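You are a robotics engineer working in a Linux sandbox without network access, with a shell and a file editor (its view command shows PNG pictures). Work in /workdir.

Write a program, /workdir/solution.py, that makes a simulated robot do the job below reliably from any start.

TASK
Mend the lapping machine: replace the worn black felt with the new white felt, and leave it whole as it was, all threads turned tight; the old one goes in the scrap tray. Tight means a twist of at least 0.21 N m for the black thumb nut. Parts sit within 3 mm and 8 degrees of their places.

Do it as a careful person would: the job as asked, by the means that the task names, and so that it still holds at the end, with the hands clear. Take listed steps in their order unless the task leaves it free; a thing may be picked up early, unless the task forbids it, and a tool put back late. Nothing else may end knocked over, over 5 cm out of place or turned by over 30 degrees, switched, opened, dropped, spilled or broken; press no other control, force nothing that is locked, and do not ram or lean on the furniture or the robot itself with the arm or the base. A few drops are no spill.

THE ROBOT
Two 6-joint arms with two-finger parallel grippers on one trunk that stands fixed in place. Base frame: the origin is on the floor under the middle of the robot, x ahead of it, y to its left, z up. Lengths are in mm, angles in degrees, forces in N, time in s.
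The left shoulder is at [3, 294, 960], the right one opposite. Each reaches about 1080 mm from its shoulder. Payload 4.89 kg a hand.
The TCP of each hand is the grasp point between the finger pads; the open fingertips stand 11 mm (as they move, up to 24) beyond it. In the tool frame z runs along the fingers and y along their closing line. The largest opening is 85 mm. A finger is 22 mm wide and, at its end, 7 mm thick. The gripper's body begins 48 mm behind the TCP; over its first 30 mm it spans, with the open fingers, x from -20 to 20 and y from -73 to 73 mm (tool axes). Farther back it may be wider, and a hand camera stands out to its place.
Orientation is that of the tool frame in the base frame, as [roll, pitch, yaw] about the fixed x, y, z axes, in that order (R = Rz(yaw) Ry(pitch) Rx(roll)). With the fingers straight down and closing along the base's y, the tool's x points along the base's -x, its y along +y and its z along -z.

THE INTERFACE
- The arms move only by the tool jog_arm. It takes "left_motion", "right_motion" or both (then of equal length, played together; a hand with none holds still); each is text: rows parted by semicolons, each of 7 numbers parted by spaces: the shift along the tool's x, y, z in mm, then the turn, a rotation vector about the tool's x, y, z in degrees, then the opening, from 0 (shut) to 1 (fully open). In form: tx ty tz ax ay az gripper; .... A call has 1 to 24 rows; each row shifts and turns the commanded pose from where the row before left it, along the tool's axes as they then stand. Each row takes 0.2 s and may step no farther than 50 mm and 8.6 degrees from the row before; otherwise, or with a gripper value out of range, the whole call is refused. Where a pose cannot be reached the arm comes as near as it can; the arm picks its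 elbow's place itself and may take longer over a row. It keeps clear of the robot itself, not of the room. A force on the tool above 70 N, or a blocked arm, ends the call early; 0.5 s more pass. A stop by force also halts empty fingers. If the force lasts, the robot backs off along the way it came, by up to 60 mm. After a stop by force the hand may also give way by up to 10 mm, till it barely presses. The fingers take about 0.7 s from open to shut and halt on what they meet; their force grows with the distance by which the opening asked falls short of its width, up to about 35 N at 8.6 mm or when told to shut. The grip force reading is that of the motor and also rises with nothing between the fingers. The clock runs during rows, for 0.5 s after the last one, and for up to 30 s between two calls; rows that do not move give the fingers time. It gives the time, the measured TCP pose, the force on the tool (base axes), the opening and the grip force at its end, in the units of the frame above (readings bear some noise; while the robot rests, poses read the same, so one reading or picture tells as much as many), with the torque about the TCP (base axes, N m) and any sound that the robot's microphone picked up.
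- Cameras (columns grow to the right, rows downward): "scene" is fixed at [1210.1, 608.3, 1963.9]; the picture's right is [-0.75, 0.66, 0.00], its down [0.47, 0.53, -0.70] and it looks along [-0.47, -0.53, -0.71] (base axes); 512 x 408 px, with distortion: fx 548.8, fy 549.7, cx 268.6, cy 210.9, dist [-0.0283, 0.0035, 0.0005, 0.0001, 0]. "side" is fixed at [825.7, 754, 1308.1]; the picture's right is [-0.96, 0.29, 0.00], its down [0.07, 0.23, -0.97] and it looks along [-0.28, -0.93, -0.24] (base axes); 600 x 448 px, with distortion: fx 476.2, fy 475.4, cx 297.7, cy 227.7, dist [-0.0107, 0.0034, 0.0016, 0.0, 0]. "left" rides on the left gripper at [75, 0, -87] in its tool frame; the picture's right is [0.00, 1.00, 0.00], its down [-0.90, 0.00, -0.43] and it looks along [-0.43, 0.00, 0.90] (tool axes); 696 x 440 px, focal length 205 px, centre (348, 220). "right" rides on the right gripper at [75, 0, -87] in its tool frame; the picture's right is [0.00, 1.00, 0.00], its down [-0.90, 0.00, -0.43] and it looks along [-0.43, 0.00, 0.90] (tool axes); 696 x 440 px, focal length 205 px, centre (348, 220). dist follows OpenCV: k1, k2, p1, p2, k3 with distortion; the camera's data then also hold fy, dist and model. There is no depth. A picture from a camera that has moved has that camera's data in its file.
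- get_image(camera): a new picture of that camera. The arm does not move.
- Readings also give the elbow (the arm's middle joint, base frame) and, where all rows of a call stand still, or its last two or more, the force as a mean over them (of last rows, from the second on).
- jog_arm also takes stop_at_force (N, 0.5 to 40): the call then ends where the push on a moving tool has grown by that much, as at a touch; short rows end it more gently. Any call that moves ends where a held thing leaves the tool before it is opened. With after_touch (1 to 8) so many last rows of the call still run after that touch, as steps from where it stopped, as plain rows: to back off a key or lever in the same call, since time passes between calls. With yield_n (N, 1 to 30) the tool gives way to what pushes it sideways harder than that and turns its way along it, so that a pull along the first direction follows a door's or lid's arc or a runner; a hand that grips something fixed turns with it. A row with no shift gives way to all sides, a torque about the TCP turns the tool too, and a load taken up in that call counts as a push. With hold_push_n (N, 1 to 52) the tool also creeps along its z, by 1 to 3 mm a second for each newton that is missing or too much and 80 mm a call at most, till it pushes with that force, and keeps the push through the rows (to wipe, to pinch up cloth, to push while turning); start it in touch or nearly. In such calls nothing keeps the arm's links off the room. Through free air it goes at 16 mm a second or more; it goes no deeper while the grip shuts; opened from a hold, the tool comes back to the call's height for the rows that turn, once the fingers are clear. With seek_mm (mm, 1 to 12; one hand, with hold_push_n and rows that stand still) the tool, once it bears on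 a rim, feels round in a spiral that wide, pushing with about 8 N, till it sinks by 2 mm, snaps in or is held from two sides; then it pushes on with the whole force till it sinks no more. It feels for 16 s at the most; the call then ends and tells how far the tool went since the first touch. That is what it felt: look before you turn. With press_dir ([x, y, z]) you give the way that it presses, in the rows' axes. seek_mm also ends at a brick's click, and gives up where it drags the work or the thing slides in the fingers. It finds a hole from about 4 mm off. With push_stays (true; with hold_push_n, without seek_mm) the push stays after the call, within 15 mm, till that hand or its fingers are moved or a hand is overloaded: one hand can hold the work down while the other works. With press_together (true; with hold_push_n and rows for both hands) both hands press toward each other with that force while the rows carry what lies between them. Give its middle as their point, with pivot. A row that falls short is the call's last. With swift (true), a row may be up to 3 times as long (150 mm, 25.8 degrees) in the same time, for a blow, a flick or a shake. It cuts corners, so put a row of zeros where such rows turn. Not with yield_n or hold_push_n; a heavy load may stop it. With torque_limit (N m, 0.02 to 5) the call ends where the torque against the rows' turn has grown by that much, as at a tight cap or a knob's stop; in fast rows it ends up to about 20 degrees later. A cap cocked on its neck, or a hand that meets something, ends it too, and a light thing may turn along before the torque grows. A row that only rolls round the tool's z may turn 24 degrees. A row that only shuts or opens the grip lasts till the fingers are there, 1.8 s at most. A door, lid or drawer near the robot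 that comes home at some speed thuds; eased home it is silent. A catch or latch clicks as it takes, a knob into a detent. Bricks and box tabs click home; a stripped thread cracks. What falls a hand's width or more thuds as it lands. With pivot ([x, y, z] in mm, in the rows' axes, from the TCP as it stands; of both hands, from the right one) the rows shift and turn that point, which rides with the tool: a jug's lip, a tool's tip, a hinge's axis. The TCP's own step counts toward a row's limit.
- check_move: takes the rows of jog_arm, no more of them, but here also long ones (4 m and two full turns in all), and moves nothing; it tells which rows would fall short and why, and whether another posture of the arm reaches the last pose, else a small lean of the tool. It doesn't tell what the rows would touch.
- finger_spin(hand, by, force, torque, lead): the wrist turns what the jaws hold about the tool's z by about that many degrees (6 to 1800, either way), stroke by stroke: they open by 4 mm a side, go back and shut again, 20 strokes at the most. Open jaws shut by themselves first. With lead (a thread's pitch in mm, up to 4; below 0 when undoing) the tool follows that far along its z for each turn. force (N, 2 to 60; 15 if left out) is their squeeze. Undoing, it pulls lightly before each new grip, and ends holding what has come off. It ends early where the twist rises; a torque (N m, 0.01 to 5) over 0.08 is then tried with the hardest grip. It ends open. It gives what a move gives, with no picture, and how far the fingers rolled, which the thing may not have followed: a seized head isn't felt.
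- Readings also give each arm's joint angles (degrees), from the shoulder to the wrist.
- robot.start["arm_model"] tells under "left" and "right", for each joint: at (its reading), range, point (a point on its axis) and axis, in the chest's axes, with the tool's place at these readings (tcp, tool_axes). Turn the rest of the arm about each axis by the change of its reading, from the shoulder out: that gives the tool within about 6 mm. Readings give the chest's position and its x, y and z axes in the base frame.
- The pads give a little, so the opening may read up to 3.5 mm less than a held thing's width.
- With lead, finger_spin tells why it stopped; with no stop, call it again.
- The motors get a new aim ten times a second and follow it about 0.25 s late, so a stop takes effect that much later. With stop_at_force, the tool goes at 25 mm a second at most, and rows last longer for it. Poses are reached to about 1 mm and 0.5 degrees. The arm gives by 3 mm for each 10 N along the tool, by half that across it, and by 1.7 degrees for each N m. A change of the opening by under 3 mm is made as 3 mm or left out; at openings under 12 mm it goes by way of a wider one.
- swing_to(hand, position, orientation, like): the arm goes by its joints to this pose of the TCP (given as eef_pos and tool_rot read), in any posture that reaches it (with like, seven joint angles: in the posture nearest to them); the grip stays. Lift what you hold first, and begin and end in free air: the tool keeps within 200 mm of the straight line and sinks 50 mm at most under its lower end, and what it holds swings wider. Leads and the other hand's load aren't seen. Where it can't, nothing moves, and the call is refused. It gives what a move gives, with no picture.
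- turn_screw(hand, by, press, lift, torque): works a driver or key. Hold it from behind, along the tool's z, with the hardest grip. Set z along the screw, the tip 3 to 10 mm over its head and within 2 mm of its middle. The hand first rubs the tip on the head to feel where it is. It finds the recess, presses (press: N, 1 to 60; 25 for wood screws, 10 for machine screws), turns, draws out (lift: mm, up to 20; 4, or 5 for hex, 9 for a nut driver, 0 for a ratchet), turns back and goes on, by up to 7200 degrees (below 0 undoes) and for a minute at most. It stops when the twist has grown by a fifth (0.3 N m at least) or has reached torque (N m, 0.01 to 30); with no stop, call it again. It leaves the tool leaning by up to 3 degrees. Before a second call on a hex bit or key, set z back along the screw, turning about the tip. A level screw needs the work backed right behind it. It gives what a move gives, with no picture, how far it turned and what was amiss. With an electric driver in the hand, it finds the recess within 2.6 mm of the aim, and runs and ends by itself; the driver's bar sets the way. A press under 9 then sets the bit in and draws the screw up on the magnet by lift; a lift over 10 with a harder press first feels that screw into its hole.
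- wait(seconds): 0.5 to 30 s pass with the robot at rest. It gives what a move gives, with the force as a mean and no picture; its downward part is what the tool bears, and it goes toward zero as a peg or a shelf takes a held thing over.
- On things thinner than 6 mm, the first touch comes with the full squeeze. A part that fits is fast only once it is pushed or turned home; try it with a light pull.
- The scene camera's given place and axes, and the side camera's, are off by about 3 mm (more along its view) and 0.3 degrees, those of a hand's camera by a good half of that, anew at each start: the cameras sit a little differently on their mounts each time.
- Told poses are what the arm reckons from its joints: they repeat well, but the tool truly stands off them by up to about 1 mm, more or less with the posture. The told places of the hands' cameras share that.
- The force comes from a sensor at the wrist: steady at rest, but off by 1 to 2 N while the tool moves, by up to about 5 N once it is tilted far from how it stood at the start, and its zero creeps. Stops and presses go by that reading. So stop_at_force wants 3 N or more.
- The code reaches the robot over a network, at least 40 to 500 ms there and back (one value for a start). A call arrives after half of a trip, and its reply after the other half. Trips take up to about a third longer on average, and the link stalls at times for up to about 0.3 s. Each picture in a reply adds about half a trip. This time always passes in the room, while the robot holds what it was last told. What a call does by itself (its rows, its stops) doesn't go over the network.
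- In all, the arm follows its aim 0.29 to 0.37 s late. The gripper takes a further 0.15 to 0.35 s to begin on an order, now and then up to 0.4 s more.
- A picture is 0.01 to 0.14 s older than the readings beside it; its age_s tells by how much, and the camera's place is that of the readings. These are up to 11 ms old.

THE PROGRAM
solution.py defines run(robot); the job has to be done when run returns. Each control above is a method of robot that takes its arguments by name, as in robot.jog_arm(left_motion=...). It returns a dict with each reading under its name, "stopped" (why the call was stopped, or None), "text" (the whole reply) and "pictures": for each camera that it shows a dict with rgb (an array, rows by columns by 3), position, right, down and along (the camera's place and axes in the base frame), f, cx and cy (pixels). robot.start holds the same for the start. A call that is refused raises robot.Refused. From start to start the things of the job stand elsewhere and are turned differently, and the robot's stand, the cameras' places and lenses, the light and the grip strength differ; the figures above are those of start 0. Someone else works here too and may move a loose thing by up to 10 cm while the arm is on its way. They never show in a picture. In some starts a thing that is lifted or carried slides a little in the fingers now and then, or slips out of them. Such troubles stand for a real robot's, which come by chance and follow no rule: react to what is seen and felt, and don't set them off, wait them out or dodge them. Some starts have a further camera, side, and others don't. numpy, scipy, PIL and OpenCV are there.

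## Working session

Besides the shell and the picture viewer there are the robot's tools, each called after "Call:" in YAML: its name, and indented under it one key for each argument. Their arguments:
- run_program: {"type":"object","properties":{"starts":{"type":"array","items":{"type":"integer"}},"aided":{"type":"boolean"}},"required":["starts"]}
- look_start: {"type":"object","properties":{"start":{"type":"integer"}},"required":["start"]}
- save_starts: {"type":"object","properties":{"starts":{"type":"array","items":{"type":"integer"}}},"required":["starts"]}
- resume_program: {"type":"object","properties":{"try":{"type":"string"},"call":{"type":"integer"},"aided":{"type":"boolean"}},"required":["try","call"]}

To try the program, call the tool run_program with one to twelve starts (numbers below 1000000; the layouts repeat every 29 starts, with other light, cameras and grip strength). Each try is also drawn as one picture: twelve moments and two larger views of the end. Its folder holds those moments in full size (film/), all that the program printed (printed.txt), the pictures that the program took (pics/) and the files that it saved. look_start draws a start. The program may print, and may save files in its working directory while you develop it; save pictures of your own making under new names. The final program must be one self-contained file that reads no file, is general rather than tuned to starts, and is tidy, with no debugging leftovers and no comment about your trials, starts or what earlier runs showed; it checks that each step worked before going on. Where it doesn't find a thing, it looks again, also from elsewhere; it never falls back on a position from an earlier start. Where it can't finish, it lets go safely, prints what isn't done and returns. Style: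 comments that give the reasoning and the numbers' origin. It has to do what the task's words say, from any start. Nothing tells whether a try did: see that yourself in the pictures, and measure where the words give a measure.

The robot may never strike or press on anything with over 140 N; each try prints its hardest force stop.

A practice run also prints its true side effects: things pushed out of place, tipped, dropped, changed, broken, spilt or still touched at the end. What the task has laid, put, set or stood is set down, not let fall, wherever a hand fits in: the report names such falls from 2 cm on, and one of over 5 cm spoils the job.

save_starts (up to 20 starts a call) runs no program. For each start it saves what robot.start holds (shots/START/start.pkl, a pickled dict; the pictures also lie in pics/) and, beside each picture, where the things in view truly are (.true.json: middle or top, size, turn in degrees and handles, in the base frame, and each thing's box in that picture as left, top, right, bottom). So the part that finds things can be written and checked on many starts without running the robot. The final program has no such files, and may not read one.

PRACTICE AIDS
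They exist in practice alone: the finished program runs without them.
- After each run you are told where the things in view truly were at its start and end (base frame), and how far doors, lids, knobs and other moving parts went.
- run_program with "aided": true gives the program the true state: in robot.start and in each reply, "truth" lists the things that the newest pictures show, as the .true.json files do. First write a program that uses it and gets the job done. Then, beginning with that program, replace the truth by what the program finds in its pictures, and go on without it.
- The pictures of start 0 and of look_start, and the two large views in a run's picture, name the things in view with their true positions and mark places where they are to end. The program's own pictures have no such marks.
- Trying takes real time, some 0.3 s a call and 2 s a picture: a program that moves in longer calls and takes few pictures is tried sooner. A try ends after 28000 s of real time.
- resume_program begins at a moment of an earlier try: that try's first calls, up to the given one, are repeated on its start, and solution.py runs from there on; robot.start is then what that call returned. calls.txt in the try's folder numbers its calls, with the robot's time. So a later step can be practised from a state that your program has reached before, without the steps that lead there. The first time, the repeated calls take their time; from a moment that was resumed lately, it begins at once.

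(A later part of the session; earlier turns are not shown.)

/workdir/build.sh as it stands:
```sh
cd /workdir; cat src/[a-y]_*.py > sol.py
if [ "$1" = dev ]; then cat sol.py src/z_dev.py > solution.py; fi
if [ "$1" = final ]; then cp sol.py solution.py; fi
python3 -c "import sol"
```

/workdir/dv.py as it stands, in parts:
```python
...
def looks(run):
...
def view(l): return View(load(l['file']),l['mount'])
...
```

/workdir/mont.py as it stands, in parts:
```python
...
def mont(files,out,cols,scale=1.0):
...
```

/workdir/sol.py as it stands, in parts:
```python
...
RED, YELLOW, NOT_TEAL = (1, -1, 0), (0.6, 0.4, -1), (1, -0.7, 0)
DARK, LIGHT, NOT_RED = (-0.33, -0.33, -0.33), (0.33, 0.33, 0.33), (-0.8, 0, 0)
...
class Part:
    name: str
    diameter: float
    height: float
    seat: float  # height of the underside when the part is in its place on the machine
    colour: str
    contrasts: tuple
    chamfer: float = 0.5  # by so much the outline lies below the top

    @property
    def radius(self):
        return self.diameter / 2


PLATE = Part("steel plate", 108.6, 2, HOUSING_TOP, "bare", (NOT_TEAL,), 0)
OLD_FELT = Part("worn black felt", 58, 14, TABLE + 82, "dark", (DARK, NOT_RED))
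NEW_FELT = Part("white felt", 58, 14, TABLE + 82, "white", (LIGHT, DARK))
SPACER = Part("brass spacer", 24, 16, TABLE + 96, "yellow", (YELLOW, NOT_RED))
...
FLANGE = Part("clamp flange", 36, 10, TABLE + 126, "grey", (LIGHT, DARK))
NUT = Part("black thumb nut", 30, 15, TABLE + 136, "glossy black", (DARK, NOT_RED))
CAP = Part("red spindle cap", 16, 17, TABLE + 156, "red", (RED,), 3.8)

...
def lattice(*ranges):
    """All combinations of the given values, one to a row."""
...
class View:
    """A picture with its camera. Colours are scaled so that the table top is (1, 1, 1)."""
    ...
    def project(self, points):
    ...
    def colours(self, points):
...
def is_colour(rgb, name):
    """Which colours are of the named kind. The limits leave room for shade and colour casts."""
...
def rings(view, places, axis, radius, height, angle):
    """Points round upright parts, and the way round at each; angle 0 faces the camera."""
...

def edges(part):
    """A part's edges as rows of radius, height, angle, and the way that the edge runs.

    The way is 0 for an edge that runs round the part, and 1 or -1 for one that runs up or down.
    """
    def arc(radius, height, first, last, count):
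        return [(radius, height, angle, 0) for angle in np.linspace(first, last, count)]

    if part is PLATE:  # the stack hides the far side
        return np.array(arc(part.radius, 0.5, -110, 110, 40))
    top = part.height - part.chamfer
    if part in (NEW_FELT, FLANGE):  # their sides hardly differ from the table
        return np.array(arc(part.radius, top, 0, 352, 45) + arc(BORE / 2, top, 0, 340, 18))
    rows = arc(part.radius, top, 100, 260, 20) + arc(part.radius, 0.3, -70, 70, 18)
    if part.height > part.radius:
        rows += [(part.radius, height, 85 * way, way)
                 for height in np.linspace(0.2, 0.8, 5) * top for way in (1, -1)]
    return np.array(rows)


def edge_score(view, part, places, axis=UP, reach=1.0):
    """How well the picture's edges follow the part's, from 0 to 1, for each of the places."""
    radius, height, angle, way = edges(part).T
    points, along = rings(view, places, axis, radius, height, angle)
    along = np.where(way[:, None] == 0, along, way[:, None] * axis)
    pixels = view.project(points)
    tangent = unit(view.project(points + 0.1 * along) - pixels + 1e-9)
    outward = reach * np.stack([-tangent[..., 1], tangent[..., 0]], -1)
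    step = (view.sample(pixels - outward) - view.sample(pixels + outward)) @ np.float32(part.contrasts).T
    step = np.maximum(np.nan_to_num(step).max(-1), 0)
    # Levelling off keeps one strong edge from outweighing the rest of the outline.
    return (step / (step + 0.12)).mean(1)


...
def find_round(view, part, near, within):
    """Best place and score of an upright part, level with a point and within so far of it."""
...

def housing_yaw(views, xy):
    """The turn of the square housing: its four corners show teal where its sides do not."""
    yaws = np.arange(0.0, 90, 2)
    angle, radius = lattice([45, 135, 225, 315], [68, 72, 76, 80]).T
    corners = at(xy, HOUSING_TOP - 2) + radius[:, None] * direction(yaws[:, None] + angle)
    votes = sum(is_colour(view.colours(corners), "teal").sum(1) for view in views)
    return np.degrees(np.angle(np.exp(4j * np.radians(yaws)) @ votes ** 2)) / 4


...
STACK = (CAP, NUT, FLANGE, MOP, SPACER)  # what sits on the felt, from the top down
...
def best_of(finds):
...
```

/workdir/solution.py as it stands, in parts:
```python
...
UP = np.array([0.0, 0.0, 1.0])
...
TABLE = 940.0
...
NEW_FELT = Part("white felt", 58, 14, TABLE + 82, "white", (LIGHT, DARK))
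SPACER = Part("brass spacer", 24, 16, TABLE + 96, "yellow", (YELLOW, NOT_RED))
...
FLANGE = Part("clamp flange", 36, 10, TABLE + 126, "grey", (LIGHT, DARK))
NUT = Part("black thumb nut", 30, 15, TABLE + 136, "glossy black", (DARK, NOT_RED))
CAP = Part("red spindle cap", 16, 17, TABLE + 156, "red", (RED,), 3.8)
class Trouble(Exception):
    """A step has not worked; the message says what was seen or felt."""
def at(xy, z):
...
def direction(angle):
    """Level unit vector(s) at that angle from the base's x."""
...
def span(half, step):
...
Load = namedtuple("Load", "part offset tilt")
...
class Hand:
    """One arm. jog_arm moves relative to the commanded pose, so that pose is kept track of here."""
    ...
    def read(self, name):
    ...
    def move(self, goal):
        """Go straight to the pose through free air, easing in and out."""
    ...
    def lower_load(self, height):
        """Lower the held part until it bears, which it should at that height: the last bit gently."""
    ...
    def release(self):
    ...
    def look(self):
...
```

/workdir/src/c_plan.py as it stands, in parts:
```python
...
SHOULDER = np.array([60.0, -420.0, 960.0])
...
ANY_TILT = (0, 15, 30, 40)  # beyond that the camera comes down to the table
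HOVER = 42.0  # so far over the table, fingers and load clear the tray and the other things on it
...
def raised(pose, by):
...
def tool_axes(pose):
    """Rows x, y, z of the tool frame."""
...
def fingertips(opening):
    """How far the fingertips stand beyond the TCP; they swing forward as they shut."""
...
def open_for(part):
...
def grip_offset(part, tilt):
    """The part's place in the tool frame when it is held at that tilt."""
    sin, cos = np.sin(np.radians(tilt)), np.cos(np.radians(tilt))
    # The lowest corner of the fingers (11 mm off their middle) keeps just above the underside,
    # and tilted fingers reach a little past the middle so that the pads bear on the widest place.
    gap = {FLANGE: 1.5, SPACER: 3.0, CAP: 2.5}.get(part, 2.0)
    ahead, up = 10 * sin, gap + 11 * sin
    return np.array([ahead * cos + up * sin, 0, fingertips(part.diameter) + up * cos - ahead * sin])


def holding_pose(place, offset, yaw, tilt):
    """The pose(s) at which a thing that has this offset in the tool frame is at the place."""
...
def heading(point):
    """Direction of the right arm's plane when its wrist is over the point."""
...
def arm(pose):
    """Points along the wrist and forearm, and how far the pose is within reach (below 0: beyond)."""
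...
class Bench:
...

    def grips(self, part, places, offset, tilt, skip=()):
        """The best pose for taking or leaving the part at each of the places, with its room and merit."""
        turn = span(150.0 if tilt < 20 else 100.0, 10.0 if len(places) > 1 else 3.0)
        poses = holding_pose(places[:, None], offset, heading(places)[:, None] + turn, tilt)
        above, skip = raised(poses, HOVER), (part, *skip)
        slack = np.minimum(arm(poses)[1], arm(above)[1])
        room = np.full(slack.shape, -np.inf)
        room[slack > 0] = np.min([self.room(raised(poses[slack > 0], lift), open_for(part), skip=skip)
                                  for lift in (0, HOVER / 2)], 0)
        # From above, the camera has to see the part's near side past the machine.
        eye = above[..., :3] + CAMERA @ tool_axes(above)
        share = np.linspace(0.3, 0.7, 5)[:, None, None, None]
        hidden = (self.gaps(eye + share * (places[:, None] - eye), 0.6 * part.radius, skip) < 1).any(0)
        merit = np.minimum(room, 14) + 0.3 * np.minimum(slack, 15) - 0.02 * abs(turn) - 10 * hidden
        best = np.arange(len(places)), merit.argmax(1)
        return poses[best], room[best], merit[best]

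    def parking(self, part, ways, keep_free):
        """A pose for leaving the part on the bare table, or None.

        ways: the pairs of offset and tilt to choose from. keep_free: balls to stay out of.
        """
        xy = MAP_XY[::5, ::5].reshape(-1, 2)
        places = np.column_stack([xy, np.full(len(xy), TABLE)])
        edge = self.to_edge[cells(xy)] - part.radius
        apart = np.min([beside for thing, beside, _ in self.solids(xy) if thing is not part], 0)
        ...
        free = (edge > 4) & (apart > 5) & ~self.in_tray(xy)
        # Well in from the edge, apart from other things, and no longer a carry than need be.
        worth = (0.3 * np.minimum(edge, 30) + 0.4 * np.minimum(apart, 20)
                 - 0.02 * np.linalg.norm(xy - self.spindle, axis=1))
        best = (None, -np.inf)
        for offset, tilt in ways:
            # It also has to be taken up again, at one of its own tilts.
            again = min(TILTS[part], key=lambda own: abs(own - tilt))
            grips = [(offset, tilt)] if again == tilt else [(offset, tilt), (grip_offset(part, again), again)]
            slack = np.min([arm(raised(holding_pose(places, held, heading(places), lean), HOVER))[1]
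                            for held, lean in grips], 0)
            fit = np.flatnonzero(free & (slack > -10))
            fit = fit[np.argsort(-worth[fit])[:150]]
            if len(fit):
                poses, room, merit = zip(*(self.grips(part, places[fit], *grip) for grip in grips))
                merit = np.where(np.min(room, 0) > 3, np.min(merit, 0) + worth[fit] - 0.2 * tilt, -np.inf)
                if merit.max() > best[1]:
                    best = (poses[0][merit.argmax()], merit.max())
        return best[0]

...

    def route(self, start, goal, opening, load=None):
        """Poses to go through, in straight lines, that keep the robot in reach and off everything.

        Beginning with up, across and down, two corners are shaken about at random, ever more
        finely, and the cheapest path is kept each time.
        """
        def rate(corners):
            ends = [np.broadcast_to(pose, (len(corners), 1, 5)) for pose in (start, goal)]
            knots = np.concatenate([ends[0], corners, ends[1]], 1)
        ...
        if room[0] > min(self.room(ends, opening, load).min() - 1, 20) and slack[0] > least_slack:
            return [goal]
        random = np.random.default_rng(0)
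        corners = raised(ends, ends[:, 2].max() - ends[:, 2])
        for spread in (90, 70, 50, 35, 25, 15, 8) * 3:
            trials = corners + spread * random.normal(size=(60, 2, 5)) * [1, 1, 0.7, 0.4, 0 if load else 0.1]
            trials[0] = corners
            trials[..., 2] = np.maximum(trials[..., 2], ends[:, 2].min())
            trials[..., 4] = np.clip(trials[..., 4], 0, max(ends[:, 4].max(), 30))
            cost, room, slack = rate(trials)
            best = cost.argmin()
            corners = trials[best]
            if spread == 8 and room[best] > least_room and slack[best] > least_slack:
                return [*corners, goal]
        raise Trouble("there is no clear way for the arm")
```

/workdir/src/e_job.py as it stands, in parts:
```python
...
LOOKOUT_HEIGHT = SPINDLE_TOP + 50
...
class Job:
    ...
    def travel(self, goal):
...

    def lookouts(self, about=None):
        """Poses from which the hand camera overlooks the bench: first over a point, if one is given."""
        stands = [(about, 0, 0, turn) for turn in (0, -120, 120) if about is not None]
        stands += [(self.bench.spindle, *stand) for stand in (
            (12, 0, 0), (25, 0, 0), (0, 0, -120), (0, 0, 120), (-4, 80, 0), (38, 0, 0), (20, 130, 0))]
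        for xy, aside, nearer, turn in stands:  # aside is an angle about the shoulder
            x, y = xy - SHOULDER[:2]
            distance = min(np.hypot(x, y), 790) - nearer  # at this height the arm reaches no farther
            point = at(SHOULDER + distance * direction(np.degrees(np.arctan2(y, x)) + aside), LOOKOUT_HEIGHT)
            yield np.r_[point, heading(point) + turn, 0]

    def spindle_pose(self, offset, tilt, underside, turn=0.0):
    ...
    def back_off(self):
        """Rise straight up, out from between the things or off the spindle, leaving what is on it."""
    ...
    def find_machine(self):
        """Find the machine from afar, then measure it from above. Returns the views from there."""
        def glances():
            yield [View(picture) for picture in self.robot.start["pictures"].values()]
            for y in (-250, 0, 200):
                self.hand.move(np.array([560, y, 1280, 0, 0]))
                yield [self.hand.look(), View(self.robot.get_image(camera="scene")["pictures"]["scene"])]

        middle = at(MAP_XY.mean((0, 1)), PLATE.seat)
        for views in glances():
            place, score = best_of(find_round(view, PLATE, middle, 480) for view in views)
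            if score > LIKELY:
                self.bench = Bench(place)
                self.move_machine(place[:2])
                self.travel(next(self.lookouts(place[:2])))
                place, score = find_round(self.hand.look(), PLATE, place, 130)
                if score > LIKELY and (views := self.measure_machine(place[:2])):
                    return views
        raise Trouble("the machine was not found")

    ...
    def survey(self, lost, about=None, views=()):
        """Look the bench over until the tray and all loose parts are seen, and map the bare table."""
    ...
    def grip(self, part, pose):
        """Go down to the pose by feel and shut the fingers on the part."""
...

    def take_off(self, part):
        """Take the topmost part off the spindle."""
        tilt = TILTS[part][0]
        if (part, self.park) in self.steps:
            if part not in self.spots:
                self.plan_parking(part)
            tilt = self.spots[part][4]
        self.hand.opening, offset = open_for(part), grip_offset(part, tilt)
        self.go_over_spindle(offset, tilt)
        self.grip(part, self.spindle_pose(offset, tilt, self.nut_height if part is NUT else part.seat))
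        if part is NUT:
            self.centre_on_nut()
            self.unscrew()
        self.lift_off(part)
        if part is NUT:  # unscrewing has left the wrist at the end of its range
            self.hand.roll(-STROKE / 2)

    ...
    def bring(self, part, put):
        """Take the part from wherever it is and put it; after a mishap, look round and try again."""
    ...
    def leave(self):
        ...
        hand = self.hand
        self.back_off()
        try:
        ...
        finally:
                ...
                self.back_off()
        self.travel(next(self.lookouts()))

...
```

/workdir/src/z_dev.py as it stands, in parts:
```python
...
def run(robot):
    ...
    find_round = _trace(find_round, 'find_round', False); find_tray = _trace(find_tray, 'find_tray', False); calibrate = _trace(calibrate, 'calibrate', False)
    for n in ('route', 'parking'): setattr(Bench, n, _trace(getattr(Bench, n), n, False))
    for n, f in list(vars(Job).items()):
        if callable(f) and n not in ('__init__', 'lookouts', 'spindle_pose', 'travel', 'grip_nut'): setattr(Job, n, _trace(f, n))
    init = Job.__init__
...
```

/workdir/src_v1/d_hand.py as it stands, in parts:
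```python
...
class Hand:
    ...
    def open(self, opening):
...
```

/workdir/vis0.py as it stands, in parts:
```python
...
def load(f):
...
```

```bash
cd /workdir && rm -rf src_v2 && cp -r src src_v2 && cat > ed.py <<'EOF'
def edit(p, pairs):
    s=open(p).read()
    for a,b in pairs:
        assert s.count(a)==1,(s.count(a),a)
        s=s.replace(a,b)
    open(p,'w').write(s)
EOF
python3 - <<'EOF'
from ed import edit
edit('src/c_plan.py',[
('''    sin, cos = np.sin(np.radians(tilt)), np.cos(np.radians(tilt))
    # The lowest corner''','''    sin, cos = np.sin(np.radians(abs(tilt))), np.cos(np.radians(tilt))
    # The lowest corner'''),
('''    return np.array([ahead * cos + up * sin, 0, fingertips(part.diameter) + up * cos - ahead * sin])
''','''    return np.array([np.sign(tilt) * (ahead * cos + up * sin), 0,
                     fingertips(part.diameter) + up * cos - ahead * sin])
'''),
('''    def grips(self, part, places, offset, tilt, skip=()):
        """The best pose for taking or leaving the part at each of the places, with its room and merit."""
        turn = span(150.0 if tilt < 20 else 100.0, 10.0 if len(places) > 1 else 3.0)
        poses''','''    def grips(self, part, places, offset, tilt, skip=(), turns=None):
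        """The best pose for taking or leaving the part at each of the places, with its room and merit.

        turns: the yaws to choose from, counted from the arm's plane.
        """
        if turns is None:
            turns = 180 * (tilt < 0) + span(150.0 if abs(tilt) < 20 else 100.0, 10.0 if len(places) > 1 else 3.0)
        turn = (turns + 180) % 360 - 180
        poses'''),
('''    def parking(self, part, ways, keep_free):''','''    def parking(self, part, ways, keep_free=(), turns=None):'''),
('''            grips = [(offset, tilt)] if again == tilt else [(offset, tilt), (grip_offset(part, again), again)]
            slack = np.min([arm(raised(holding_pose(places, held, heading(places), lean), HOVER))[1]
                            for held, lean in grips], 0)
''','''            grips = [(offset, tilt, (), turns)]
            if again != tilt:
                grips.append((grip_offset(part, again), again))
            easiest = holding_pose(places, grip_offset(part, again), heading(places), again)
            slack = arm(raised(easiest, HOVER))[1]
'''),
('''    def route(self, start''','''    def turning(self, part, axis):
        """Poses for taking a tumbled part and for leaving it a step nearer to upright.

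        Taken at 45 degrees from one side and left at 45 degrees from the other, it makes a
        quarter turn, which brings the end on the hand's side to the top. Where there is no room
        for that, it is first carried to a freer place, and its top turned toward the robot.
        """
        place = self.places[part][None]
        to_foot = np.degrees(np.arctan2(-axis[1], -axis[0])) - heading(place)
        plans = [(45, -45, 0), (-45, 45, 180)] + [(tilt, tilt, about) for tilt in ANY_TILT for about in (0, 180)]
        for tilt, then, about in plans:
            lies = abs(axis[2]) < 0.5
            takes = to_foot + about + span(6, 3) if lies else None  # the pads pull it into line
            leaves = about + span(30, 10) if lies and tilt == then else None
            take, room, _ = self.grips(part, place, grip_offset(part, tilt), tilt, turns=takes)
            if room[0] > 2:
                leave = self.parking(part, [(grip_offset(part, then), then)], turns=leaves)
                if leave is not None:
                    return take[0], leave
        raise Trouble(f"the {part.name} has tumbled to where the hand cannot turn it")

    def route(self, start'''),
('''            trials[..., 4] = np.clip(trials[..., 4], 0, max(ends[:, 4].max(), 30))
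''','''            trials[..., 4] = np.clip(trials[..., 4], min(*ends[:, 4], 0), max(*ends[:, 4], 30))
'''),
])
edit('src/e_job.py',[
('''    def lookouts(self, about=None):''','''    def lookout(self, xy, aside, nearer, turn):
        """A pose high over a point, swung aside about the shoulder, drawn nearer to it, and turned."""
        x, y = xy - SHOULDER[:2]
        distance = min(np.hypot(x, y), 790) - nearer  # at this height the arm reaches no farther
        point = at(SHOULDER + distance * direction(np.degrees(np.arctan2(y, x)) + aside), LOOKOUT_HEIGHT)
        return np.r_[point, heading(point) + turn, 0]

    def close_views(self, place):
        """Views of a place from three sides, each from as low as there is room."""
        hand, views = self.hand, []
        for turn in (-120, 0, 120):
            poses = raised(self.lookout(place[:2], 0, 0, turn), np.arange(-150.0, 1, 10))
            free = self.bench.room(poses, hand.gap) > 12
            self.travel(poses[free.argmax() if free.any() else -1])
            views.append(hand.look())
        return views

    def lookouts(self, about=None):'''),
('''        for xy, aside, nearer, turn in stands:  # aside is an angle about the shoulder
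            x, y = xy - SHOULDER[:2]
            distance = min(np.hypot(x, y), 790) - nearer  # at this height the arm reaches no farther
            point = at(SHOULDER + distance * direction(np.degrees(np.arctan2(y, x)) + aside), LOOKOUT_HEIGHT)
            yield np.r_[point, heading(point) + turn, 0]
''','''        return [self.lookout(*stand) for stand in stands]
'''),
('''self.travel(next(self.lookouts(place[:2])))''','''self.travel(self.lookout(place[:2], 0, 0, 0))'''),
('''        self.travel(next(self.lookouts()))''','''        self.travel(self.lookouts()[0])'''),
('''    def take_off(self, part):''','''    def turn_over(self, part, axis):
        """Take a tumbled part and lay it down a step nearer to upright. Returns its new axis."""
        hand = self.hand
        take, leave = self.bench.turning(part, axis)
        hand.opening = open_for(part)
        self.travel(raised(take, HOVER))
        self.grip(part, take)
        del self.bench.places[part]
        hand.move(raised(take, HOVER))
        hand.load = Load(part, grip_offset(part, leave[4]), leave[4])
        self.travel(raised(leave, HOVER))
        hand.lower_load(TABLE)
        self.bench.places[part] = leave[:3] + hand.load.offset @ tool_axes(leave)
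        hand.release()
        hand.move(raised(leave, HOVER))
        return tool_axes(take) @ axis @ tool_axes(leave)

    def take_off(self, part):'''),
])
edit('src/z_dev.py',[("'lookouts', 'spindle_pose'","'lookouts', 'lookout', 'spindle_pose'"),("for n in ('route', 'parking')","for n in ('route', 'parking', 'turning')")])
EOF
cat > exp_tumble.py <<'EOF'

def _work(self):
    hand, R = self.hand, self.robot
    Hand(self.robot, "left").move(np.array([400, 480, 1280, 0, 0]))
    self.survey(NEW_FELT, views=self.find_machine())
    bench = self.bench
    rnd = np.random.default_rng(int(bench.spindle[0] * 10))
    for _ in range(5):
        self.bring(*self.steps[0]); del self.steps[0]
    data = []
    def record(part, axis):
        hand.opening = 85.0
        n0 = len(R.looks)
        views = self.close_views(bench.places[part])
        far = []
        about = bench.places[part][:2] + 60 * direction(rnd.uniform(0, 360))[:2]
        for pose in self.lookouts(about)[2::-1][:2]:
            self.travel(pose); far.append(hand.look())
        t = [t for l in R.looks[n0:] for t in l["truth"] if t["name"] == part.name and "centre" in t]
        print(part.name, "axis", np.round(axis, 2), "expected", bench.places[part], t and (t[0]["centre"], t[0].get("tilt"), t[0].get("yaw")))
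        pic = lambda v: {k: (np.asarray(x, np.uint8) if k == "rgb" else x) for k, x in v.picture.items()}
        data.append(dict(part=part.name, axis=axis, near=bench.places[part].copy(), truth=t and t[0], mount=hand.mount, close=[pic(v) for v in views], far=[pic(v) for v in far],
                         places={p.name: v.copy() for p, v in bench.places.items()}, spindle=bench.spindle, hyaw=bench.housing_yaw, tray=bench.tray, tray_yaw=bench.tray_yaw, to_edge=bench.to_edge.astype(np.float16)))
        _pickle.dump(data, open("tumble.pkl", "wb"))
        if not t: raise Trouble("lost")
        bench.places[part] = at(t[0]["centre"], TABLE)
    for part in (CAP, NUT, SPACER, FLANGE):
        try:
            record(part, UP)
            axis = -UP
            for k in range(4):
                axis = self.turn_over(part, axis)
                record(part, -axis)
                if axis[2] > 0.5: break
        except Trouble as e:
            print(part.name, e)
            self.back_off()
            if hand.load: raise
Job.work = _work
EOF
sh build.sh dev; cat exp_tumble.py >> solution.py
```

```text
(no output)
```

Call:
run_program:
  starts: [52,53]
  aided: true

```text
start 52: the program ran to its end; ended at 1331 s after 542 calls; force stops 0; side effects: none; picture: runs/021_start52/film.png
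truly, at the start (base frame, mm): lapping machine middle [698.0, -60.0, 1022.0], turned -66.0 degrees; white felt middle [678.0, 65.0, 947.0], turned -101.0 degrees; brass spacer middle [698.0, -60.0, 1044.0], turned -66.0 degrees; yellow cotton mop middle [698.0, -60.0, 1059.0], turned -66.0 degrees; clamp flange middle [698.0, -60.0, 1071.0], turned -66.0 degrees; black thumb nut middle [698.0, -60.0, 1083.0], turned -66.0 degrees; red spindle cap middle [698.0, -60.0, 1104.0], turned -66.0 degrees; worn black felt middle [698.0, -60.0, 1029.0], turned -66.0 degrees; scrap tray top [715.0, 233.0, 944.0], turned -75.0 degrees
truly, at the end (base frame, mm): lapping machine middle [698.0, -60.0, 1022.0], turned -66.0 degrees; white felt middle [678.0, 65.0, 947.0], turned -101.0 degrees; brass spacer middle [625.0, 4.0, 948.0], turned 28.0 degrees; yellow cotton mop middle [600.0, 70.0, 947.0], turned -53.0 degrees; clamp flange middle [618.0, -151.0, 945.0], turned 62.0 degrees; black thumb nut middle [592.0, -79.0, 947.0], turned -119.0 degrees; red spindle cap middle [763.0, 45.0, 948.0], turned -56.0 degrees; worn black felt middle [698.0, -60.0, 1029.0], turned -66.0 degrees; scrap tray top [715.0, 233.0, 944.0], turned -75.0 degrees; scrap tray middle [715.0, 233.0, 952.0], turned -75.0 degrees; bench scale tare button middle [834.0, 60.0, 959.0], slid to -0.0 (shut 0.0, open 2.0); bench scale middle [920.0, 115.0, 949.0], turned -90.0 degrees; ink pad middle [885.0, 263.0, 948.0], turned -90.0 degrees; polishing cloth middle [908.0, -97.0, 941.0], its own corners [[808.0, 6.0, 941.0], [802.0, -191.0, 941.0], [1001.0, -197.0, 941.0], [1007.0, 0.0, 941.0]], 100% lying open; tan leather gift tag middle [825.0, 365.0, 941.0], turned -90.0 degrees
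truly, parts that move: bench scale tare button slides from 0 (shut) to 2 (open) mm: -0 at the start, -0 to -0 on the way, -0 at the end
red spindle cap axis [0. 0. 1.] expected [749.7  60.1 940. ] ([750.0, 60.0, 948.0], 0, -58.0)
red spindle cap axis [-0.6  0.8  0. ] expected [760.  50. 940.] ([765.0, 42.0, 948.0], 90, 34.0)
red spindle cap axis [ 1. -0.  0.] expected [ 570. -170.  940.] ([568.0, -170.0, 948.0], 90, -103.0)
red spindle cap axis [-0. -0. -1.] expected [760.  50. 940.] ([763.0, 45.0, 948.0], 180, -56.0)
black thumb nut axis [0. 0. 1.] expected [591.4 -69.3 940. ] ([591.0, -69.0, 947.0], 0, -134.0)
black thumb nut axis [-0.3 -0.9  0. ] expected [590. -80. 940.] ([588.0, -68.0, 955.0], 90, 160.0)
black thumb nut axis [0.3 0.9 0. ] expected [600. 140. 940.] ([592.0, 143.0, 955.0], 90, -18.0)
black thumb nut axis [ 0.1 -0.  -1. ] expected [590. -80. 940.] ([592.0, -79.0, 947.0], 180, -119.0)
brass spacer axis [0. 0. 1.] expected [577.7   0.  940. ] ([578.0, 0.0, 948.0], 0, -87.0)
brass spacer axis [-0.3  1.   0. ] expected [620.  10. 940.] ([626.0, 1.0, 952.0], 90, 16.0)
brass spacer axis [ 1.  -0.2  0. ] expected [580. -10. 940.] ([581.0, -10.0, 952.0], 90, -93.0)
brass spacer axis [ 0.1  0.  -1. ] expected [620.  10. 940.] ([625.0, 4.0, 948.0], 180, 28.0)
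clamp flange axis [0. 0. 1.] expected [ 618.8 -140.   940. ] ([620.0, -139.0, 945.0], 0, -71.0)
clamp flange axis [-0.9  0.5  0. ] expected [ 620. -150.  940.] ([632.0, -152.0, 958.0], 90, 64.0)
clamp flange axis [ 1.  -0.2  0. ] expected [ 580. -160.  940.] ([582.0, -156.0, 958.0], 90, -102.0)
clamp flange axis [ 0.1  0.1 -1. ] expected [ 620. -150.  940.] ([618.0, -151.0, 945.0], 180, 62.0)
calls 542

start 53: the program ran to its end; ended at 1166 s after 524 calls; force stops 0; side effects: none; picture: runs/021_start53/film.png
truly, at the start (base frame, mm): lapping machine middle [704.0, -274.0, 1022.0], turned -115.0 degrees; white felt middle [777.0, -98.0, 947.0], turned -104.0 degrees; yellow cotton mop middle [704.0, -274.0, 1059.0], turned -115.0 degrees; clamp flange middle [704.0, -274.0, 1071.0], turned -115.0 degrees; black thumb nut middle [704.0, -274.0, 1083.0], turned -115.0 degrees; red spindle cap middle [704.0, -274.0, 1104.0], turned -115.0 degrees; worn black felt middle [704.0, -274.0, 1029.0], turned -115.0 degrees; scrap tray top [681.0, 25.0, 944.0], turned -67.0 degrees
truly, at the end (base frame, mm): 
truly, parts that move: bench scale tare button slides from 0 (shut) to 2 (open) mm: -0 at the start, -0 to -0 on the way, -0 at the end
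red spindle cap axis [0. 0. 1.] expected [ 790.7 -169.4  940. ] ([790.0, -169.0, 948.0], 0, -107.0)
red spindle cap axis [0.1 1.  0. ] expected [ 790. -200.  940.] ([789.0, -208.0, 948.0], 90, -4.0)
red spindle cap axis [1.  0.1 0. ] expected [ 790. -170.  940.] ([788.0, -169.0, 948.0], 90, -81.0)
red spindle cap axis [1.  0.1 0. ] expected [ 790. -170.  940.] ([790.0, -169.0, 948.0], 90, -82.0)
red spindle cap axis [1.  0.1 0. ] expected [ 790. -170.  940.] ([790.0, -168.0, 948.0], 90, -81.0)
black thumb nut axis [0. 0. 1.] expected [ 740.9 -149.6  940. ] ([739.0, -150.0, 947.0], 0, -175.0)
black thumb nut axis [-0.9  0.4  0. ] expected [810. -30. 940.] ([816.0, -43.0, 955.0], 90, 72.0)
black thumb nut the fingers met something above the black thumb nut
brass spacer axis [0. 0. 1.] expected [ 830.5 -130.   940. ] ([830.0, -130.0, 948.0], 0, -124.0)
brass spacer axis [0. 1. 0.] expected [ 740. -170.  940.] ([732.0, -179.0, 952.0], 90, 0.0)
brass spacer axis [0.7 0.7 0. ] expected [ 720. -160.  940.] ([719.0, -160.0, 952.0], 90, -50.0)
brass spacer axis [0.9 0.3 0. ] expected [ 730. -140.  940.] ([729.0, -140.0, 952.0], 90, -78.0)
brass spacer axis [0.9 0.3 0. ] expected [ 730. -140.  940.] ([730.0, -139.0, 952.0], 90, -78.0)
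clamp flange axis [0. 0. 1.] expected [ 631.4 -179.8  940. ] ([630.0, -179.0, 945.0], 0, -126.0)
clamp flange axis [-0.  1.  0.] expected [ 630. -170.  940.] ([626.0, -181.0, 958.0], 90, 1.0)
clamp flange axis [ 1.  -0.2  0. ] expected [ 620. -160.  940.] ([619.0, -160.0, 958.0], 90, -103.0)
clamp flange axis [ 0.1  0.  -1. ] expected [ 630. -170.  940.] []
clamp flange lost
calls 524
```

```bash
cd /workdir && tail -42 runs/021_start53/log.txt | cut -c1-220; echo; grep -n -B12 -A6 '!! grip' runs/021_start53/log.txt | cut -c1-220
```

```text
   #496 t1098 r9 {'stop_at_force': 5} [610.6, -159.0, 966.3] j6 20 F [-0.1, -1.7, 1.8] Mz 0.2 w 49.9  
   #497 t1099 r1  [610.5, -159.1, 966.1] j6 20 F [-0.4, -1.6, 1.8] Mz 0.21 w 35.5  
   #498 t1101 r3  [610.5, -158.8, 1007.7] j6 20 F [0.3, -1.3, 1.1] Mz 0.13 w 35.5  
  = route [ 610.26 -158.8  1007.55   -7.49   45.05] [ 629.8  -160.95 1007.4    91.25  -45.  ] 36 (flange [-11.56   0.    24.36] -45.00) -> ([ 629.8  -160.95 1007.4    91.25  -45.  ]) (0.0s)
   #499 t1106 r24  [630.1, -160.4, 1007.1] j6 -56 F [-3.0, -0.5, 3.2] Mz 0.31 w 35.5  
   #500 t1108 r2  [629.9, -160.3, 1007.0] j6 -57 F [-2.8, 0.0, 2.6] Mz 0.3 w 35.5  
   #501 t1109 r6 {'stop_at_force': 7} [629.9, -160.8, 977.8] j6 -57 F [-2.5, 1.2, 3.8] Mz 0.29 w 35.5  
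   #502 t1112 r9 {'stop_at_force': 4.5} [630.1, -160.7, 964.2] j6 -57 F [-2.2, 0.8, 5.2] Mz 0.28 w 35.5 hand): the force on the tool changed by as muc 
   #503 t1113 r1  [630.1, -160.7, 964.1] j6 -57 F [-2.5, 0.7, 3.8] Mz 0.28 w 49.9  
   #504 t1114 r3  [630.2, -160.6, 1007.0] j6 -56 F [-2.5, 1.5, 2.3] Mz 0.26 w 49.9  
  = turn_over -> [-0.1  -0.    0.99] (0.6s)
> close_views [ 630. -170.  940.]
  = route [ 630.   -160.78 1007.2    91.31  -45.1 ] [ 630.   -170.   1034.   -108.75    0.  ] 85.00 None -> ([ 612.7  -145.94 1025.75   84.26  -44.46] [ 625.15 -168.22 1038.4  -108.09   -3.9 ] [ 630.   -170.   1034.   -1
   #505 t1116 r3  [612.8, -146.2, 1025.8] j6 -48 F [-3.2, 0.7, 2.4] Mz 0.34 w 85.1  
   #506 t1122 r24  [621.7, -161.9, 1034.9] j6 56 F [0.6, -0.2, -0.6] Mz 0.0 w 85.1  
   #507 t1125 r14  [625.5, -168.2, 1038.3] j6 118 F [0.8, -0.3, -0.1] Mz 0.0 w 85.1  
   #508 t1126 r2  [630.1, -169.8, 1034.5] j6 120 F [-0.1, 0.0, 0.0] Mz -0.01 w 85.1  
   #509 look right
  = route [ 630.05 -169.9  1034.25 -108.88   -0.05] [ 630.   -170.   1004.     11.25    0.  ] 85.00 None -> ([ 630.   -170.   1004.     11.25    0.  ]) (0.0s)
   #510 t1132 r24  [629.9, -170.0, 1003.7] j6 -0 F [-0.3, 0.1, 1.5] Mz 0.01 w 85.1  
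   #511 look right
  = route [ 629.95 -170.   1003.85   11.22    0.05] [ 630.   -170.   1004.    131.25    0.  ] 85.00 None -> ([ 598.39 -170.1  1007.39   22.3     5.59] [ 615.32 -159.42 1029.03  111.43   15.41] [ 630.   -170.   1004.    1
   #512 t1135 r3  [598.9, -170.4, 1007.6] j6 -11 F [0.2, -0.6, 0.4] Mz 0.0 w 85.1  
   #513 t1139 r18  [614.9, -159.3, 1028.6] j6 -105 F [0.4, -0.6, -0.3] Mz -0.01 w 85.1  
   #514 t1141 r5  [630.3, -169.2, 1004.1] j6 -120 F [-0.9, 0.1, 0.8] Mz 0.0 w 85.1  
   #515 look right
  = close_views -> (. . .) (2.3s)
  = route [ 630.15 -169.6  1004.05  131.27   -0.05] [ 621.78 -229.43 1154.    125.68    0.  ] 85.00 None -> ([ 616.54 -188.65 1075.6   133.94    0.28] [ 618.31 -226.59 1146.74  133.96    2.72] [ 621.78 -229.43 1154.    1
   #516 t1143 r4  [616.3, -188.9, 1075.4] j6 -124 F [-0.3, -0.1, -0.1] Mz -0.02 w 85.1  
   #517 t1145 r4  [618.1, -226.5, 1147.3] j6 -129 F [-0.9, -0.1, 0.5] Mz -0.02 w 85.1  
   #518 t1146 r2  [621.7, -229.6, 1153.8] j6 -120 F [-0.9, 0.4, -0.4] Mz 0.0 w 85.1  
   #519 look right
  = route [ 621.74 -229.52 1153.9   125.64   -0.  ] [ 621.78 -229.43 1154.   -114.32    0.  ] 85.00 None -> ([ 621.78 -229.43 1154.   -114.32    0.  ]) (0.0s)
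   #520 t1152 r24  [621.7, -229.4, 1154.2] j6 4 F [-0.5, -0.7, 0.7] Mz -0.01 w 85.1  
   #521 t1157 r23  [622.2, -229.4, 1154.0] j6 120 F [-0.4, -0.3, 0.2] Mz 0.0 w 85.1  
   #522 look right
> back_off
> leave
> back_off
  = route [ 621.99 -229.42 1154.   -114.31    0.05] [ 660.61 -143.97 1154.     12.99    0.  ] 85.00 None -> ([ 660.61 -143.97 1154.     12.99    0.  ]) (0.0s)
   #523 t1165 r24  [660.7, -144.3, 1153.2] j6 1 F [-0.9, -0.7, -0.1] Mz -0.01 w 85.1  
   #524 t1166 r1  [660.7, -144.3, 1153.3] j6 0 F [-1.1, -0.3, 0.5] Mz 0.0 w 85.1  

531-   #300 t627 r23  [746.5, -29.0, 1154.2] j6 120 F [-0.1, 0.2, 0.9] Mz -0.01 w 85.1  
532-   #301 look right
533-> turn_over nut [ 0.93 -0.37 -0.  ]
534-  = parking nut (([ 0.    0.   25.19] 0)) -> [ 740.   -150.    965.19   21.1     0.  ] (0.1s)
535-  = turning nut [ 0.93 -0.37 -0.  ] -> ([816.   -43.   965.19 152.35   0.  ] [ 740.   -150.    965.19   21.1     0.  ]) (0.2s)
536-  = route [ 746.62  -29.24 1154.1  -100.02   -0.05] [ 816.    -43.   1007.19  152.35    0.  ] 44 None -> ([ 816.    -43.   1007.19  152.35    0.  ]) (0.0s)
537-   #302 t633 r24  [780.8, -35.8, 1082.3] j6 -3 F [-0.2, -0.1, 0.1] Mz 0.0 w 44.2  
538-   #303 t638 r24  [815.7, -43.3, 1006.9] j6 -134 F [0.0, 0.7, 0.7] Mz 0.0 w 44.2  
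539-   #304 t639 r1  [815.6, -43.3, 1006.9] j6 -135 F [0.0, 0.3, 0.5] Mz 0.0 w 44.2  
540-> grip nut [816.   -43.   965.19 152.35   0.  ]
541-   #305 t642 r9 {'stop_at_force': 5} [815.9, -43.2, 975.8] j6 -135 F [-0.5, 0.6, 1.6] Mz 0.01 w 44.2 hand): the force on the tool changed by as muc 
542-   #306 t643 r3 {'stop_at_force': 5} [815.7, -43.3, 975.8] j6 -135 F [-0.1, 1.1, 1.5] Mz 0.0 w 44.2 hand): the force on the tool changed by as muc 
543:!! grip the fingers met something above the black thumb nut
544-!! turn_over the fingers met something above the black thumb nut
545-> back_off
546-   #307 t645 r7 {'stop_at_force': 12} [815.6, -43.3, 1007.3] j6 -135 F [0.1, 0.2, -0.1] Mz -0.03 w 44.2  
547-> close_views [ 830.5 -130.   940. ]
548-  = route [ 816.    -43.   1008.    152.35    0.  ] [ 799.36 -141.72 1004.   -109.14    0.  ] 85.00 None -> ([ 799.36 -141.72 1004.   -109.14    0.  ]) (0.0s)
549-   #308 t650 r24  [808.4, -88.3, 1006.8] j6 -19 F [-0.1, 0.7, 0.6] Mz -0.01 w 85.1  
```

View /workdir/runs/021_start53/film.png

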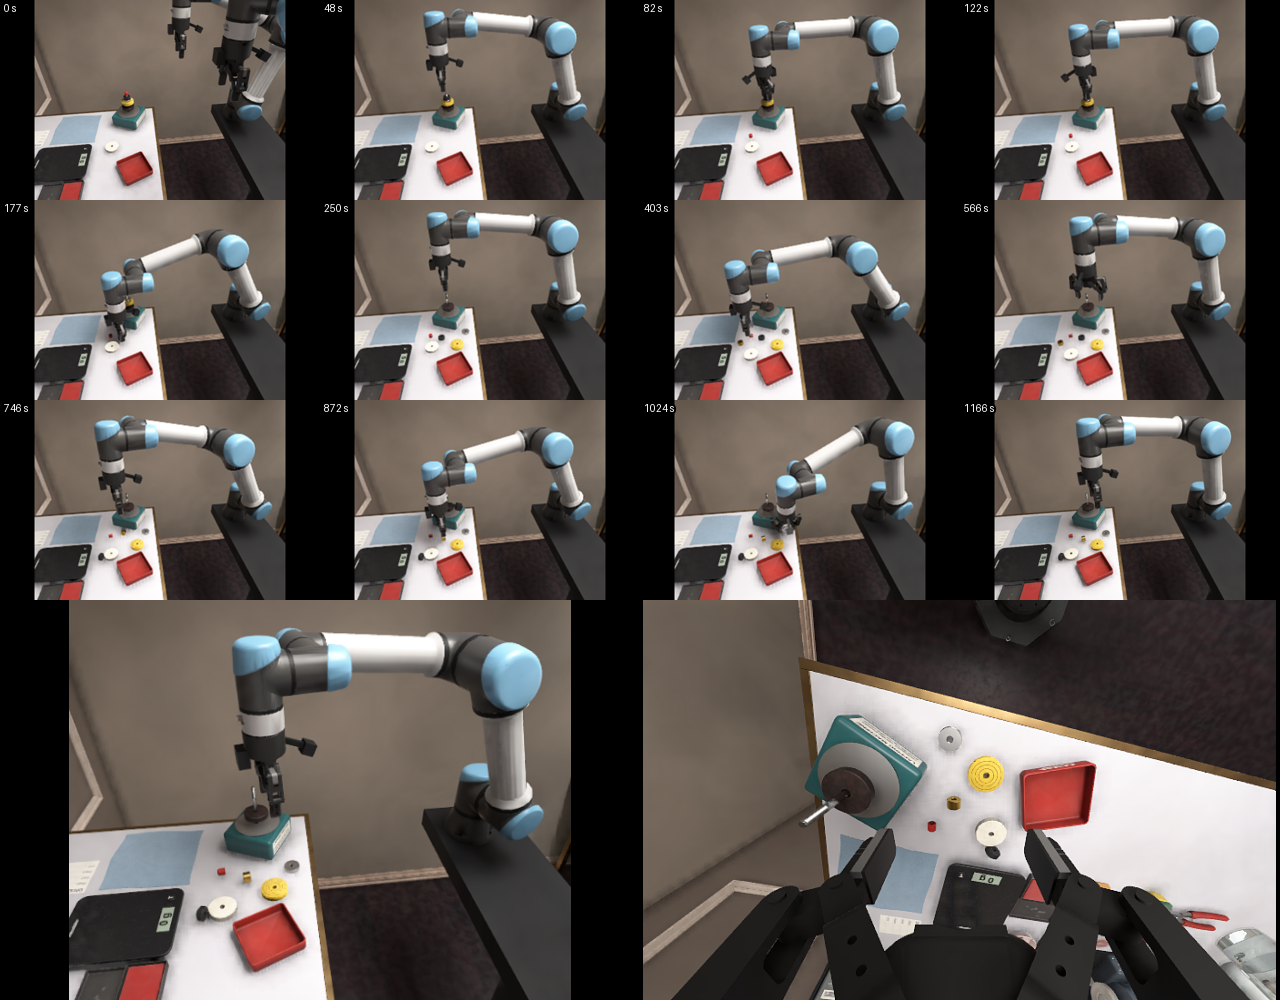

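```bash
cd /workdir && cat > t20.py <<'EOF'
import pickle,sys,cv2,numpy as np
from sol import *
from mont import mont
ims=[]
for d in pickle.load(open(sys.argv[1]+'/tumble.pkl','rb')):
    if not d['truth']: continue
    for p in d['close']:
        v=View(p,d['mount']); x,y=v.project(np.array(d['truth']['centre'],float)).astype(int)
        im=cv2.copyMakeBorder(p['rgb'][...,::-1].copy(),50,50,50,50,0)[y+15:y+85,x+15:x+85]
        ims.append(cv2.resize(im,None,fx=1.7,fy=1.7,interpolation=cv2.INTER_CUBIC))
mont(ims,'v/tumble.png',12)
EOF
python3 t20.py runs/021_start52
```

```text
(no output)
```

View /workdir/v/tumble.png

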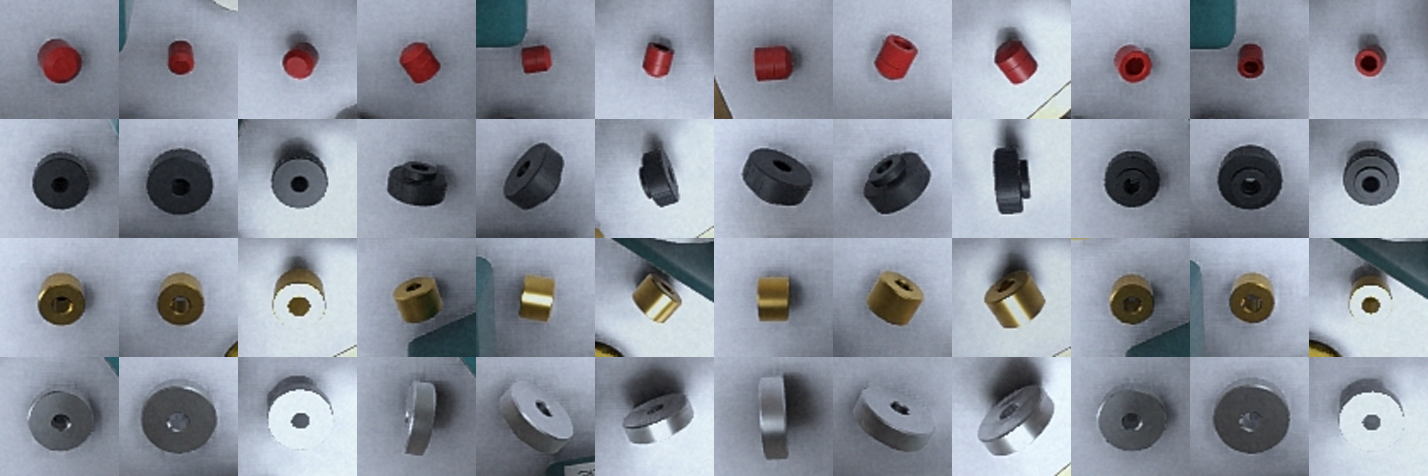

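```bash
cd /workdir && python3 - <<'EOF'
from ed import edit
edit('src/a_head.py',[
('''    chamfer: float = 0.5  # by so much the outline lies below the top
''','''    shoulders: tuple = (0.5, 0.5)  # by so much the full diameter ends short of the underside and the top
'''),
('''"bare", (NOT_TEAL,), 0)''','''"bare", (NOT_TEAL,))'''),
('''"glossy black", (DARK, NOT_RED))''','''"glossy black", (DARK, NOT_RED), (4.5, 0.5))'''),
('''(RED,), 3.8)''','''(RED,), (0.5, 3.8))'''),
])
edit('src/b_vision.py',[
('''def edges(part):
    """A part's edges as rows''','''def edges(part, from_below=False):
    """A part's edges as rows'''),
('''    top = part.height - part.chamfer
''','''    far, near = part.shoulders[::-1] if from_below else part.shoulders
    top = part.height - near
'''),
('''arc(part.radius, 0.3, -70, 70, 18)''','''arc(part.radius, far, -70, 70, 18)'''),
('''for height in np.linspace(0.2, 0.8, 5) * top for way''','''for height in np.linspace(far + 2, top - 2, 5) for way'''),
('''def edge_score(view, part, places, axis=UP, reach=1.0):''','''def edge_score(view, part, places, axis=UP, reach=1.0, from_below=False):'''),
('''edges(part).T''','''edges(part, from_below).T'''),
('''def housing_yaw(''','''def tumbled_score(view, part, middles, axis):
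    """How well a part with that axis fits at each of the middles, which lie close together."""
    from_below = (view.eye - middles.mean(0)) @ axis < 0
    near_end = -axis if from_below else axis
    places = middles - part.height / 2 * near_end
    inside = rings(view, places, near_end, 0.7 * part.radius, part.height / 2, np.arange(0.0, 360, 45))[0]
    share = is_colour(view.colours(inside), part.colour).mean(1)
    return np.minimum(2 * share, 1) * edge_score(view, part, places, near_end, from_below=from_below)


def find_posture(views, part, near):
    """Place, axis and score of a part near a point that may have tumbled, from views all round it."""
    fits = []
    for axis in (UP, -UP, *direction(np.arange(0.0, 360, 15))):
        place, rest = near, part.rest(axis)
        for half, step in ((12, 1.5), (1.5, 0.5)):
            places = place + lattice(span(half, step), span(half, step), [0])
            scores = np.mean([tumbled_score(view, part, places + rest * UP, axis) for view in views], 0)
            place = places[scores.argmax()]
        fits.append((place, axis, scores.max()))
    return fits


def housing_yaw('''),
])
edit('src/a_head.py',[('''        return self.diameter / 2
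''','''        return self.diameter / 2

    def rest(self, axis):
        """How high its middle is over the ground when it stands or lies with that axis."""
        return self.height / 2 if abs(axis[2]) > 0.5 else self.radius
''')])
EOF
sh build.sh dev
cat > t21.py <<'EOF'
import pickle,sys,cv2,numpy as np,time
from sol import *
np.set_printoptions(precision=2,suppress=True)
P={p.name:p for p in STACK+(OLD_FELT,NEW_FELT)}
for run in sys.argv[1:]:
  for d in pickle.load(open(run+'/tumble.pkl','rb')):
    if not d['truth']: continue
    part=P[d['part']]; t=d['truth']; views=[View(p,d['mount']) for p in d['close']]
    t0=time.time(); fits=find_posture(views,part,at(t['centre'],TABLE)+[3.3,-2.2,0]); b=best_of(fits)
    ly=best_of(fits[2:]); k=[f is ly for f in fits[2:]].index(True)
    ang=np.degrees(np.arctan2(ly[1][1],ly[1][0])); tr=np.degrees(np.arctan2(d['axis'][1],d['axis'][0]))
    far=[View(p,d['mount']) for p in d['far']]
    fs=[find_round(v,part,at(t['centre'],TABLE),6)[1] for v in far]
    print(part.name[-6:],'tilt %3d'%t['tilt'],'| up %.2f inv %.2f lie %.2f (opp %.2f)'%(fits[0][2],fits[1][2],ly[2],fits[2+(k+12)%24][2]),'dang %4.0f'%((ang-tr+180)%360-180) if t['tilt']==90 else '         ','err',b[0][:2]-t['centre'][:2],'far',np.array(fs),'%.1fs'%(time.time()-t0))
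EOF
python3 t21.py runs/021_start52 runs/021_start53
```

```text
le cap tilt   0 | up 0.56 inv 0.48 lie 0.53 (opp 0.53)           err [-0.7 -0.2] far [0.67 0.7 ] 1.0s
le cap tilt  90 | up 0.55 inv 0.55 lie 0.58 (opp 0.58) dang   10 err [-1.7  0.8] far [0.69 0.7 ] 0.7s
le cap tilt  90 | up 0.55 inv 0.50 lie 0.59 (opp 0.59) dang  167 err [-3.7  0.3] far [0.69 0.64] 0.7s
le cap tilt 180 | up 0.55 inv 0.58 lie 0.52 (opp 0.51)           err [-0.7 -0.7] far [0.47 0.69] 0.6s
mb nut tilt   0 | up 0.68 inv 0.60 lie 0.34 (opp 0.34)           err [-0.2 -0.7] far [0.73 0.79] 0.7s
mb nut tilt  90 | up 0.38 inv 0.37 lie 0.66 (opp 0.65) dang -175 err [-1.7 -4.2] far [0.44 0.3 ] 0.6s
mb nut tilt  90 | up 0.41 inv 0.33 lie 0.67 (opp 0.66) dang    3 err [-0.2 -0.2] far [0.3  0.31] 0.6s
mb nut tilt 180 | up 0.45 inv 0.74 lie 0.37 (opp 0.37)           err [-0.2 -0.7] far [0.8  0.76] 0.5s
spacer tilt   0 | up 0.45 inv 0.45 lie 0.34 (opp 0.34)           err [-0.2 -0.2] far [0.   0.61] 0.6s
spacer tilt  90 | up 0.42 inv 0.42 lie 0.56 (opp 0.56) dang   -2 err [-0.2 -0.2] far [0.19 0.36] 0.6s
spacer tilt  90 | up 0.44 inv 0.44 lie 0.56 (opp 0.56) dang    9 err [-0.7 -0.2] far [0.32 0.3 ] 0.6s
spacer tilt 180 | up 0.36 inv 0.36 lie 0.32 (opp 0.32)           err [-0.7  0.3] far [0.65 0.61] 0.6s
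flange tilt   0 | up 0.51 inv 0.51 lie 0.27 (opp 0.27)           err [-0.7 -0.7] far [0.71 0.55] 0.8s
flange tilt  90 | up 0.30 inv 0.30 lie 0.42 (opp 0.42) dang   -3 err [-0.7 -0.7] far [0.45 0.38] 0.9s
flange tilt  90 | up 0.32 inv 0.32 lie 0.52 (opp 0.52) dang  178 err [-0.7 -0.2] far [0.45 0.43] 0.8s
flange tilt 180 | up 0.49 inv 0.49 lie 0.28 (opp 0.28)           err [-1.2  0.3] far [0.54 0.63] 0.8s
le cap tilt   0 | up 0.53 inv 0.47 lie 0.49 (opp 0.48)           err [ 0.3 -0.7] far [0.67 0.64] 0.6s
le cap tilt  90 | up 0.51 inv 0.50 lie 0.53 (opp 0.53) dang  -87 err [ 2.3 -0.7] far [0.64 0.66] 0.6s
le cap tilt  90 | up 0.50 inv 0.46 lie 0.55 (opp 0.55) dang    6 err [ 1.3 -0.2] far [0.46 0.66] 0.6s
le cap tilt  90 | up 0.50 inv 0.46 lie 0.55 (opp 0.55) dang -174 err [-2.2 -1.2] far [0.46 0.66] 0.6s
le cap tilt  90 | up 0.50 inv 0.47 lie 0.56 (opp 0.56) dang    6 err [ 0.8 -0.2] far [0.41 0.67] 0.5s
mb nut tilt   0 | up 0.63 inv 0.48 lie 0.34 (opp 0.34)           err [1.3 0.3] far [0.72 0.75] 0.6s
mb nut tilt  90 | up 0.30 inv 0.28 lie 0.47 (opp 0.47) dang   -8 err [ 1.3 -0.2] far [0.49 0.55] 0.6s
spacer tilt   0 | up 0.49 inv 0.49 lie 0.36 (opp 0.36)           err [ 0.3 -0.2] far [0.6 0.6] 0.7s
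spacer tilt  90 | up 0.38 inv 0.38 lie 0.52 (opp 0.52) dang    0 err [ 0.8 -0.2] far [0.24 0.39] 0.7s
spacer tilt  90 | up 0.38 inv 0.38 lie 0.53 (opp 0.53) dang   -2 err [ 0.3 -0.2] far [0.27 0.18] 0.8s
spacer tilt  90 | up 0.42 inv 0.42 lie 0.51 (opp 0.51) dang   -3 err [ 0.8 -0.2] far [0.17 0.31] 0.8s
spacer tilt  90 | up 0.43 inv 0.43 lie 0.51 (opp 0.51) dang   -3 err [ 0.3 -0.2] far [0.33 0.38] 0.7s
flange tilt   0 | up 0.49 inv 0.49 lie 0.27 (opp 0.27)           err [-0.2 -0.2] far [0.29 0.53] 0.8s
flange tilt  90 | up 0.29 inv 0.29 lie 0.48 (opp 0.48) dang   -1 err [0.8 0.3] far [0.42 0.36] 0.8s
flange tilt  90 | up 0.30 inv 0.30 lie 0.50 (opp 0.50) dang  179 err [ 1.3 -0.2] far [0.49 0.51] 1.0s
```

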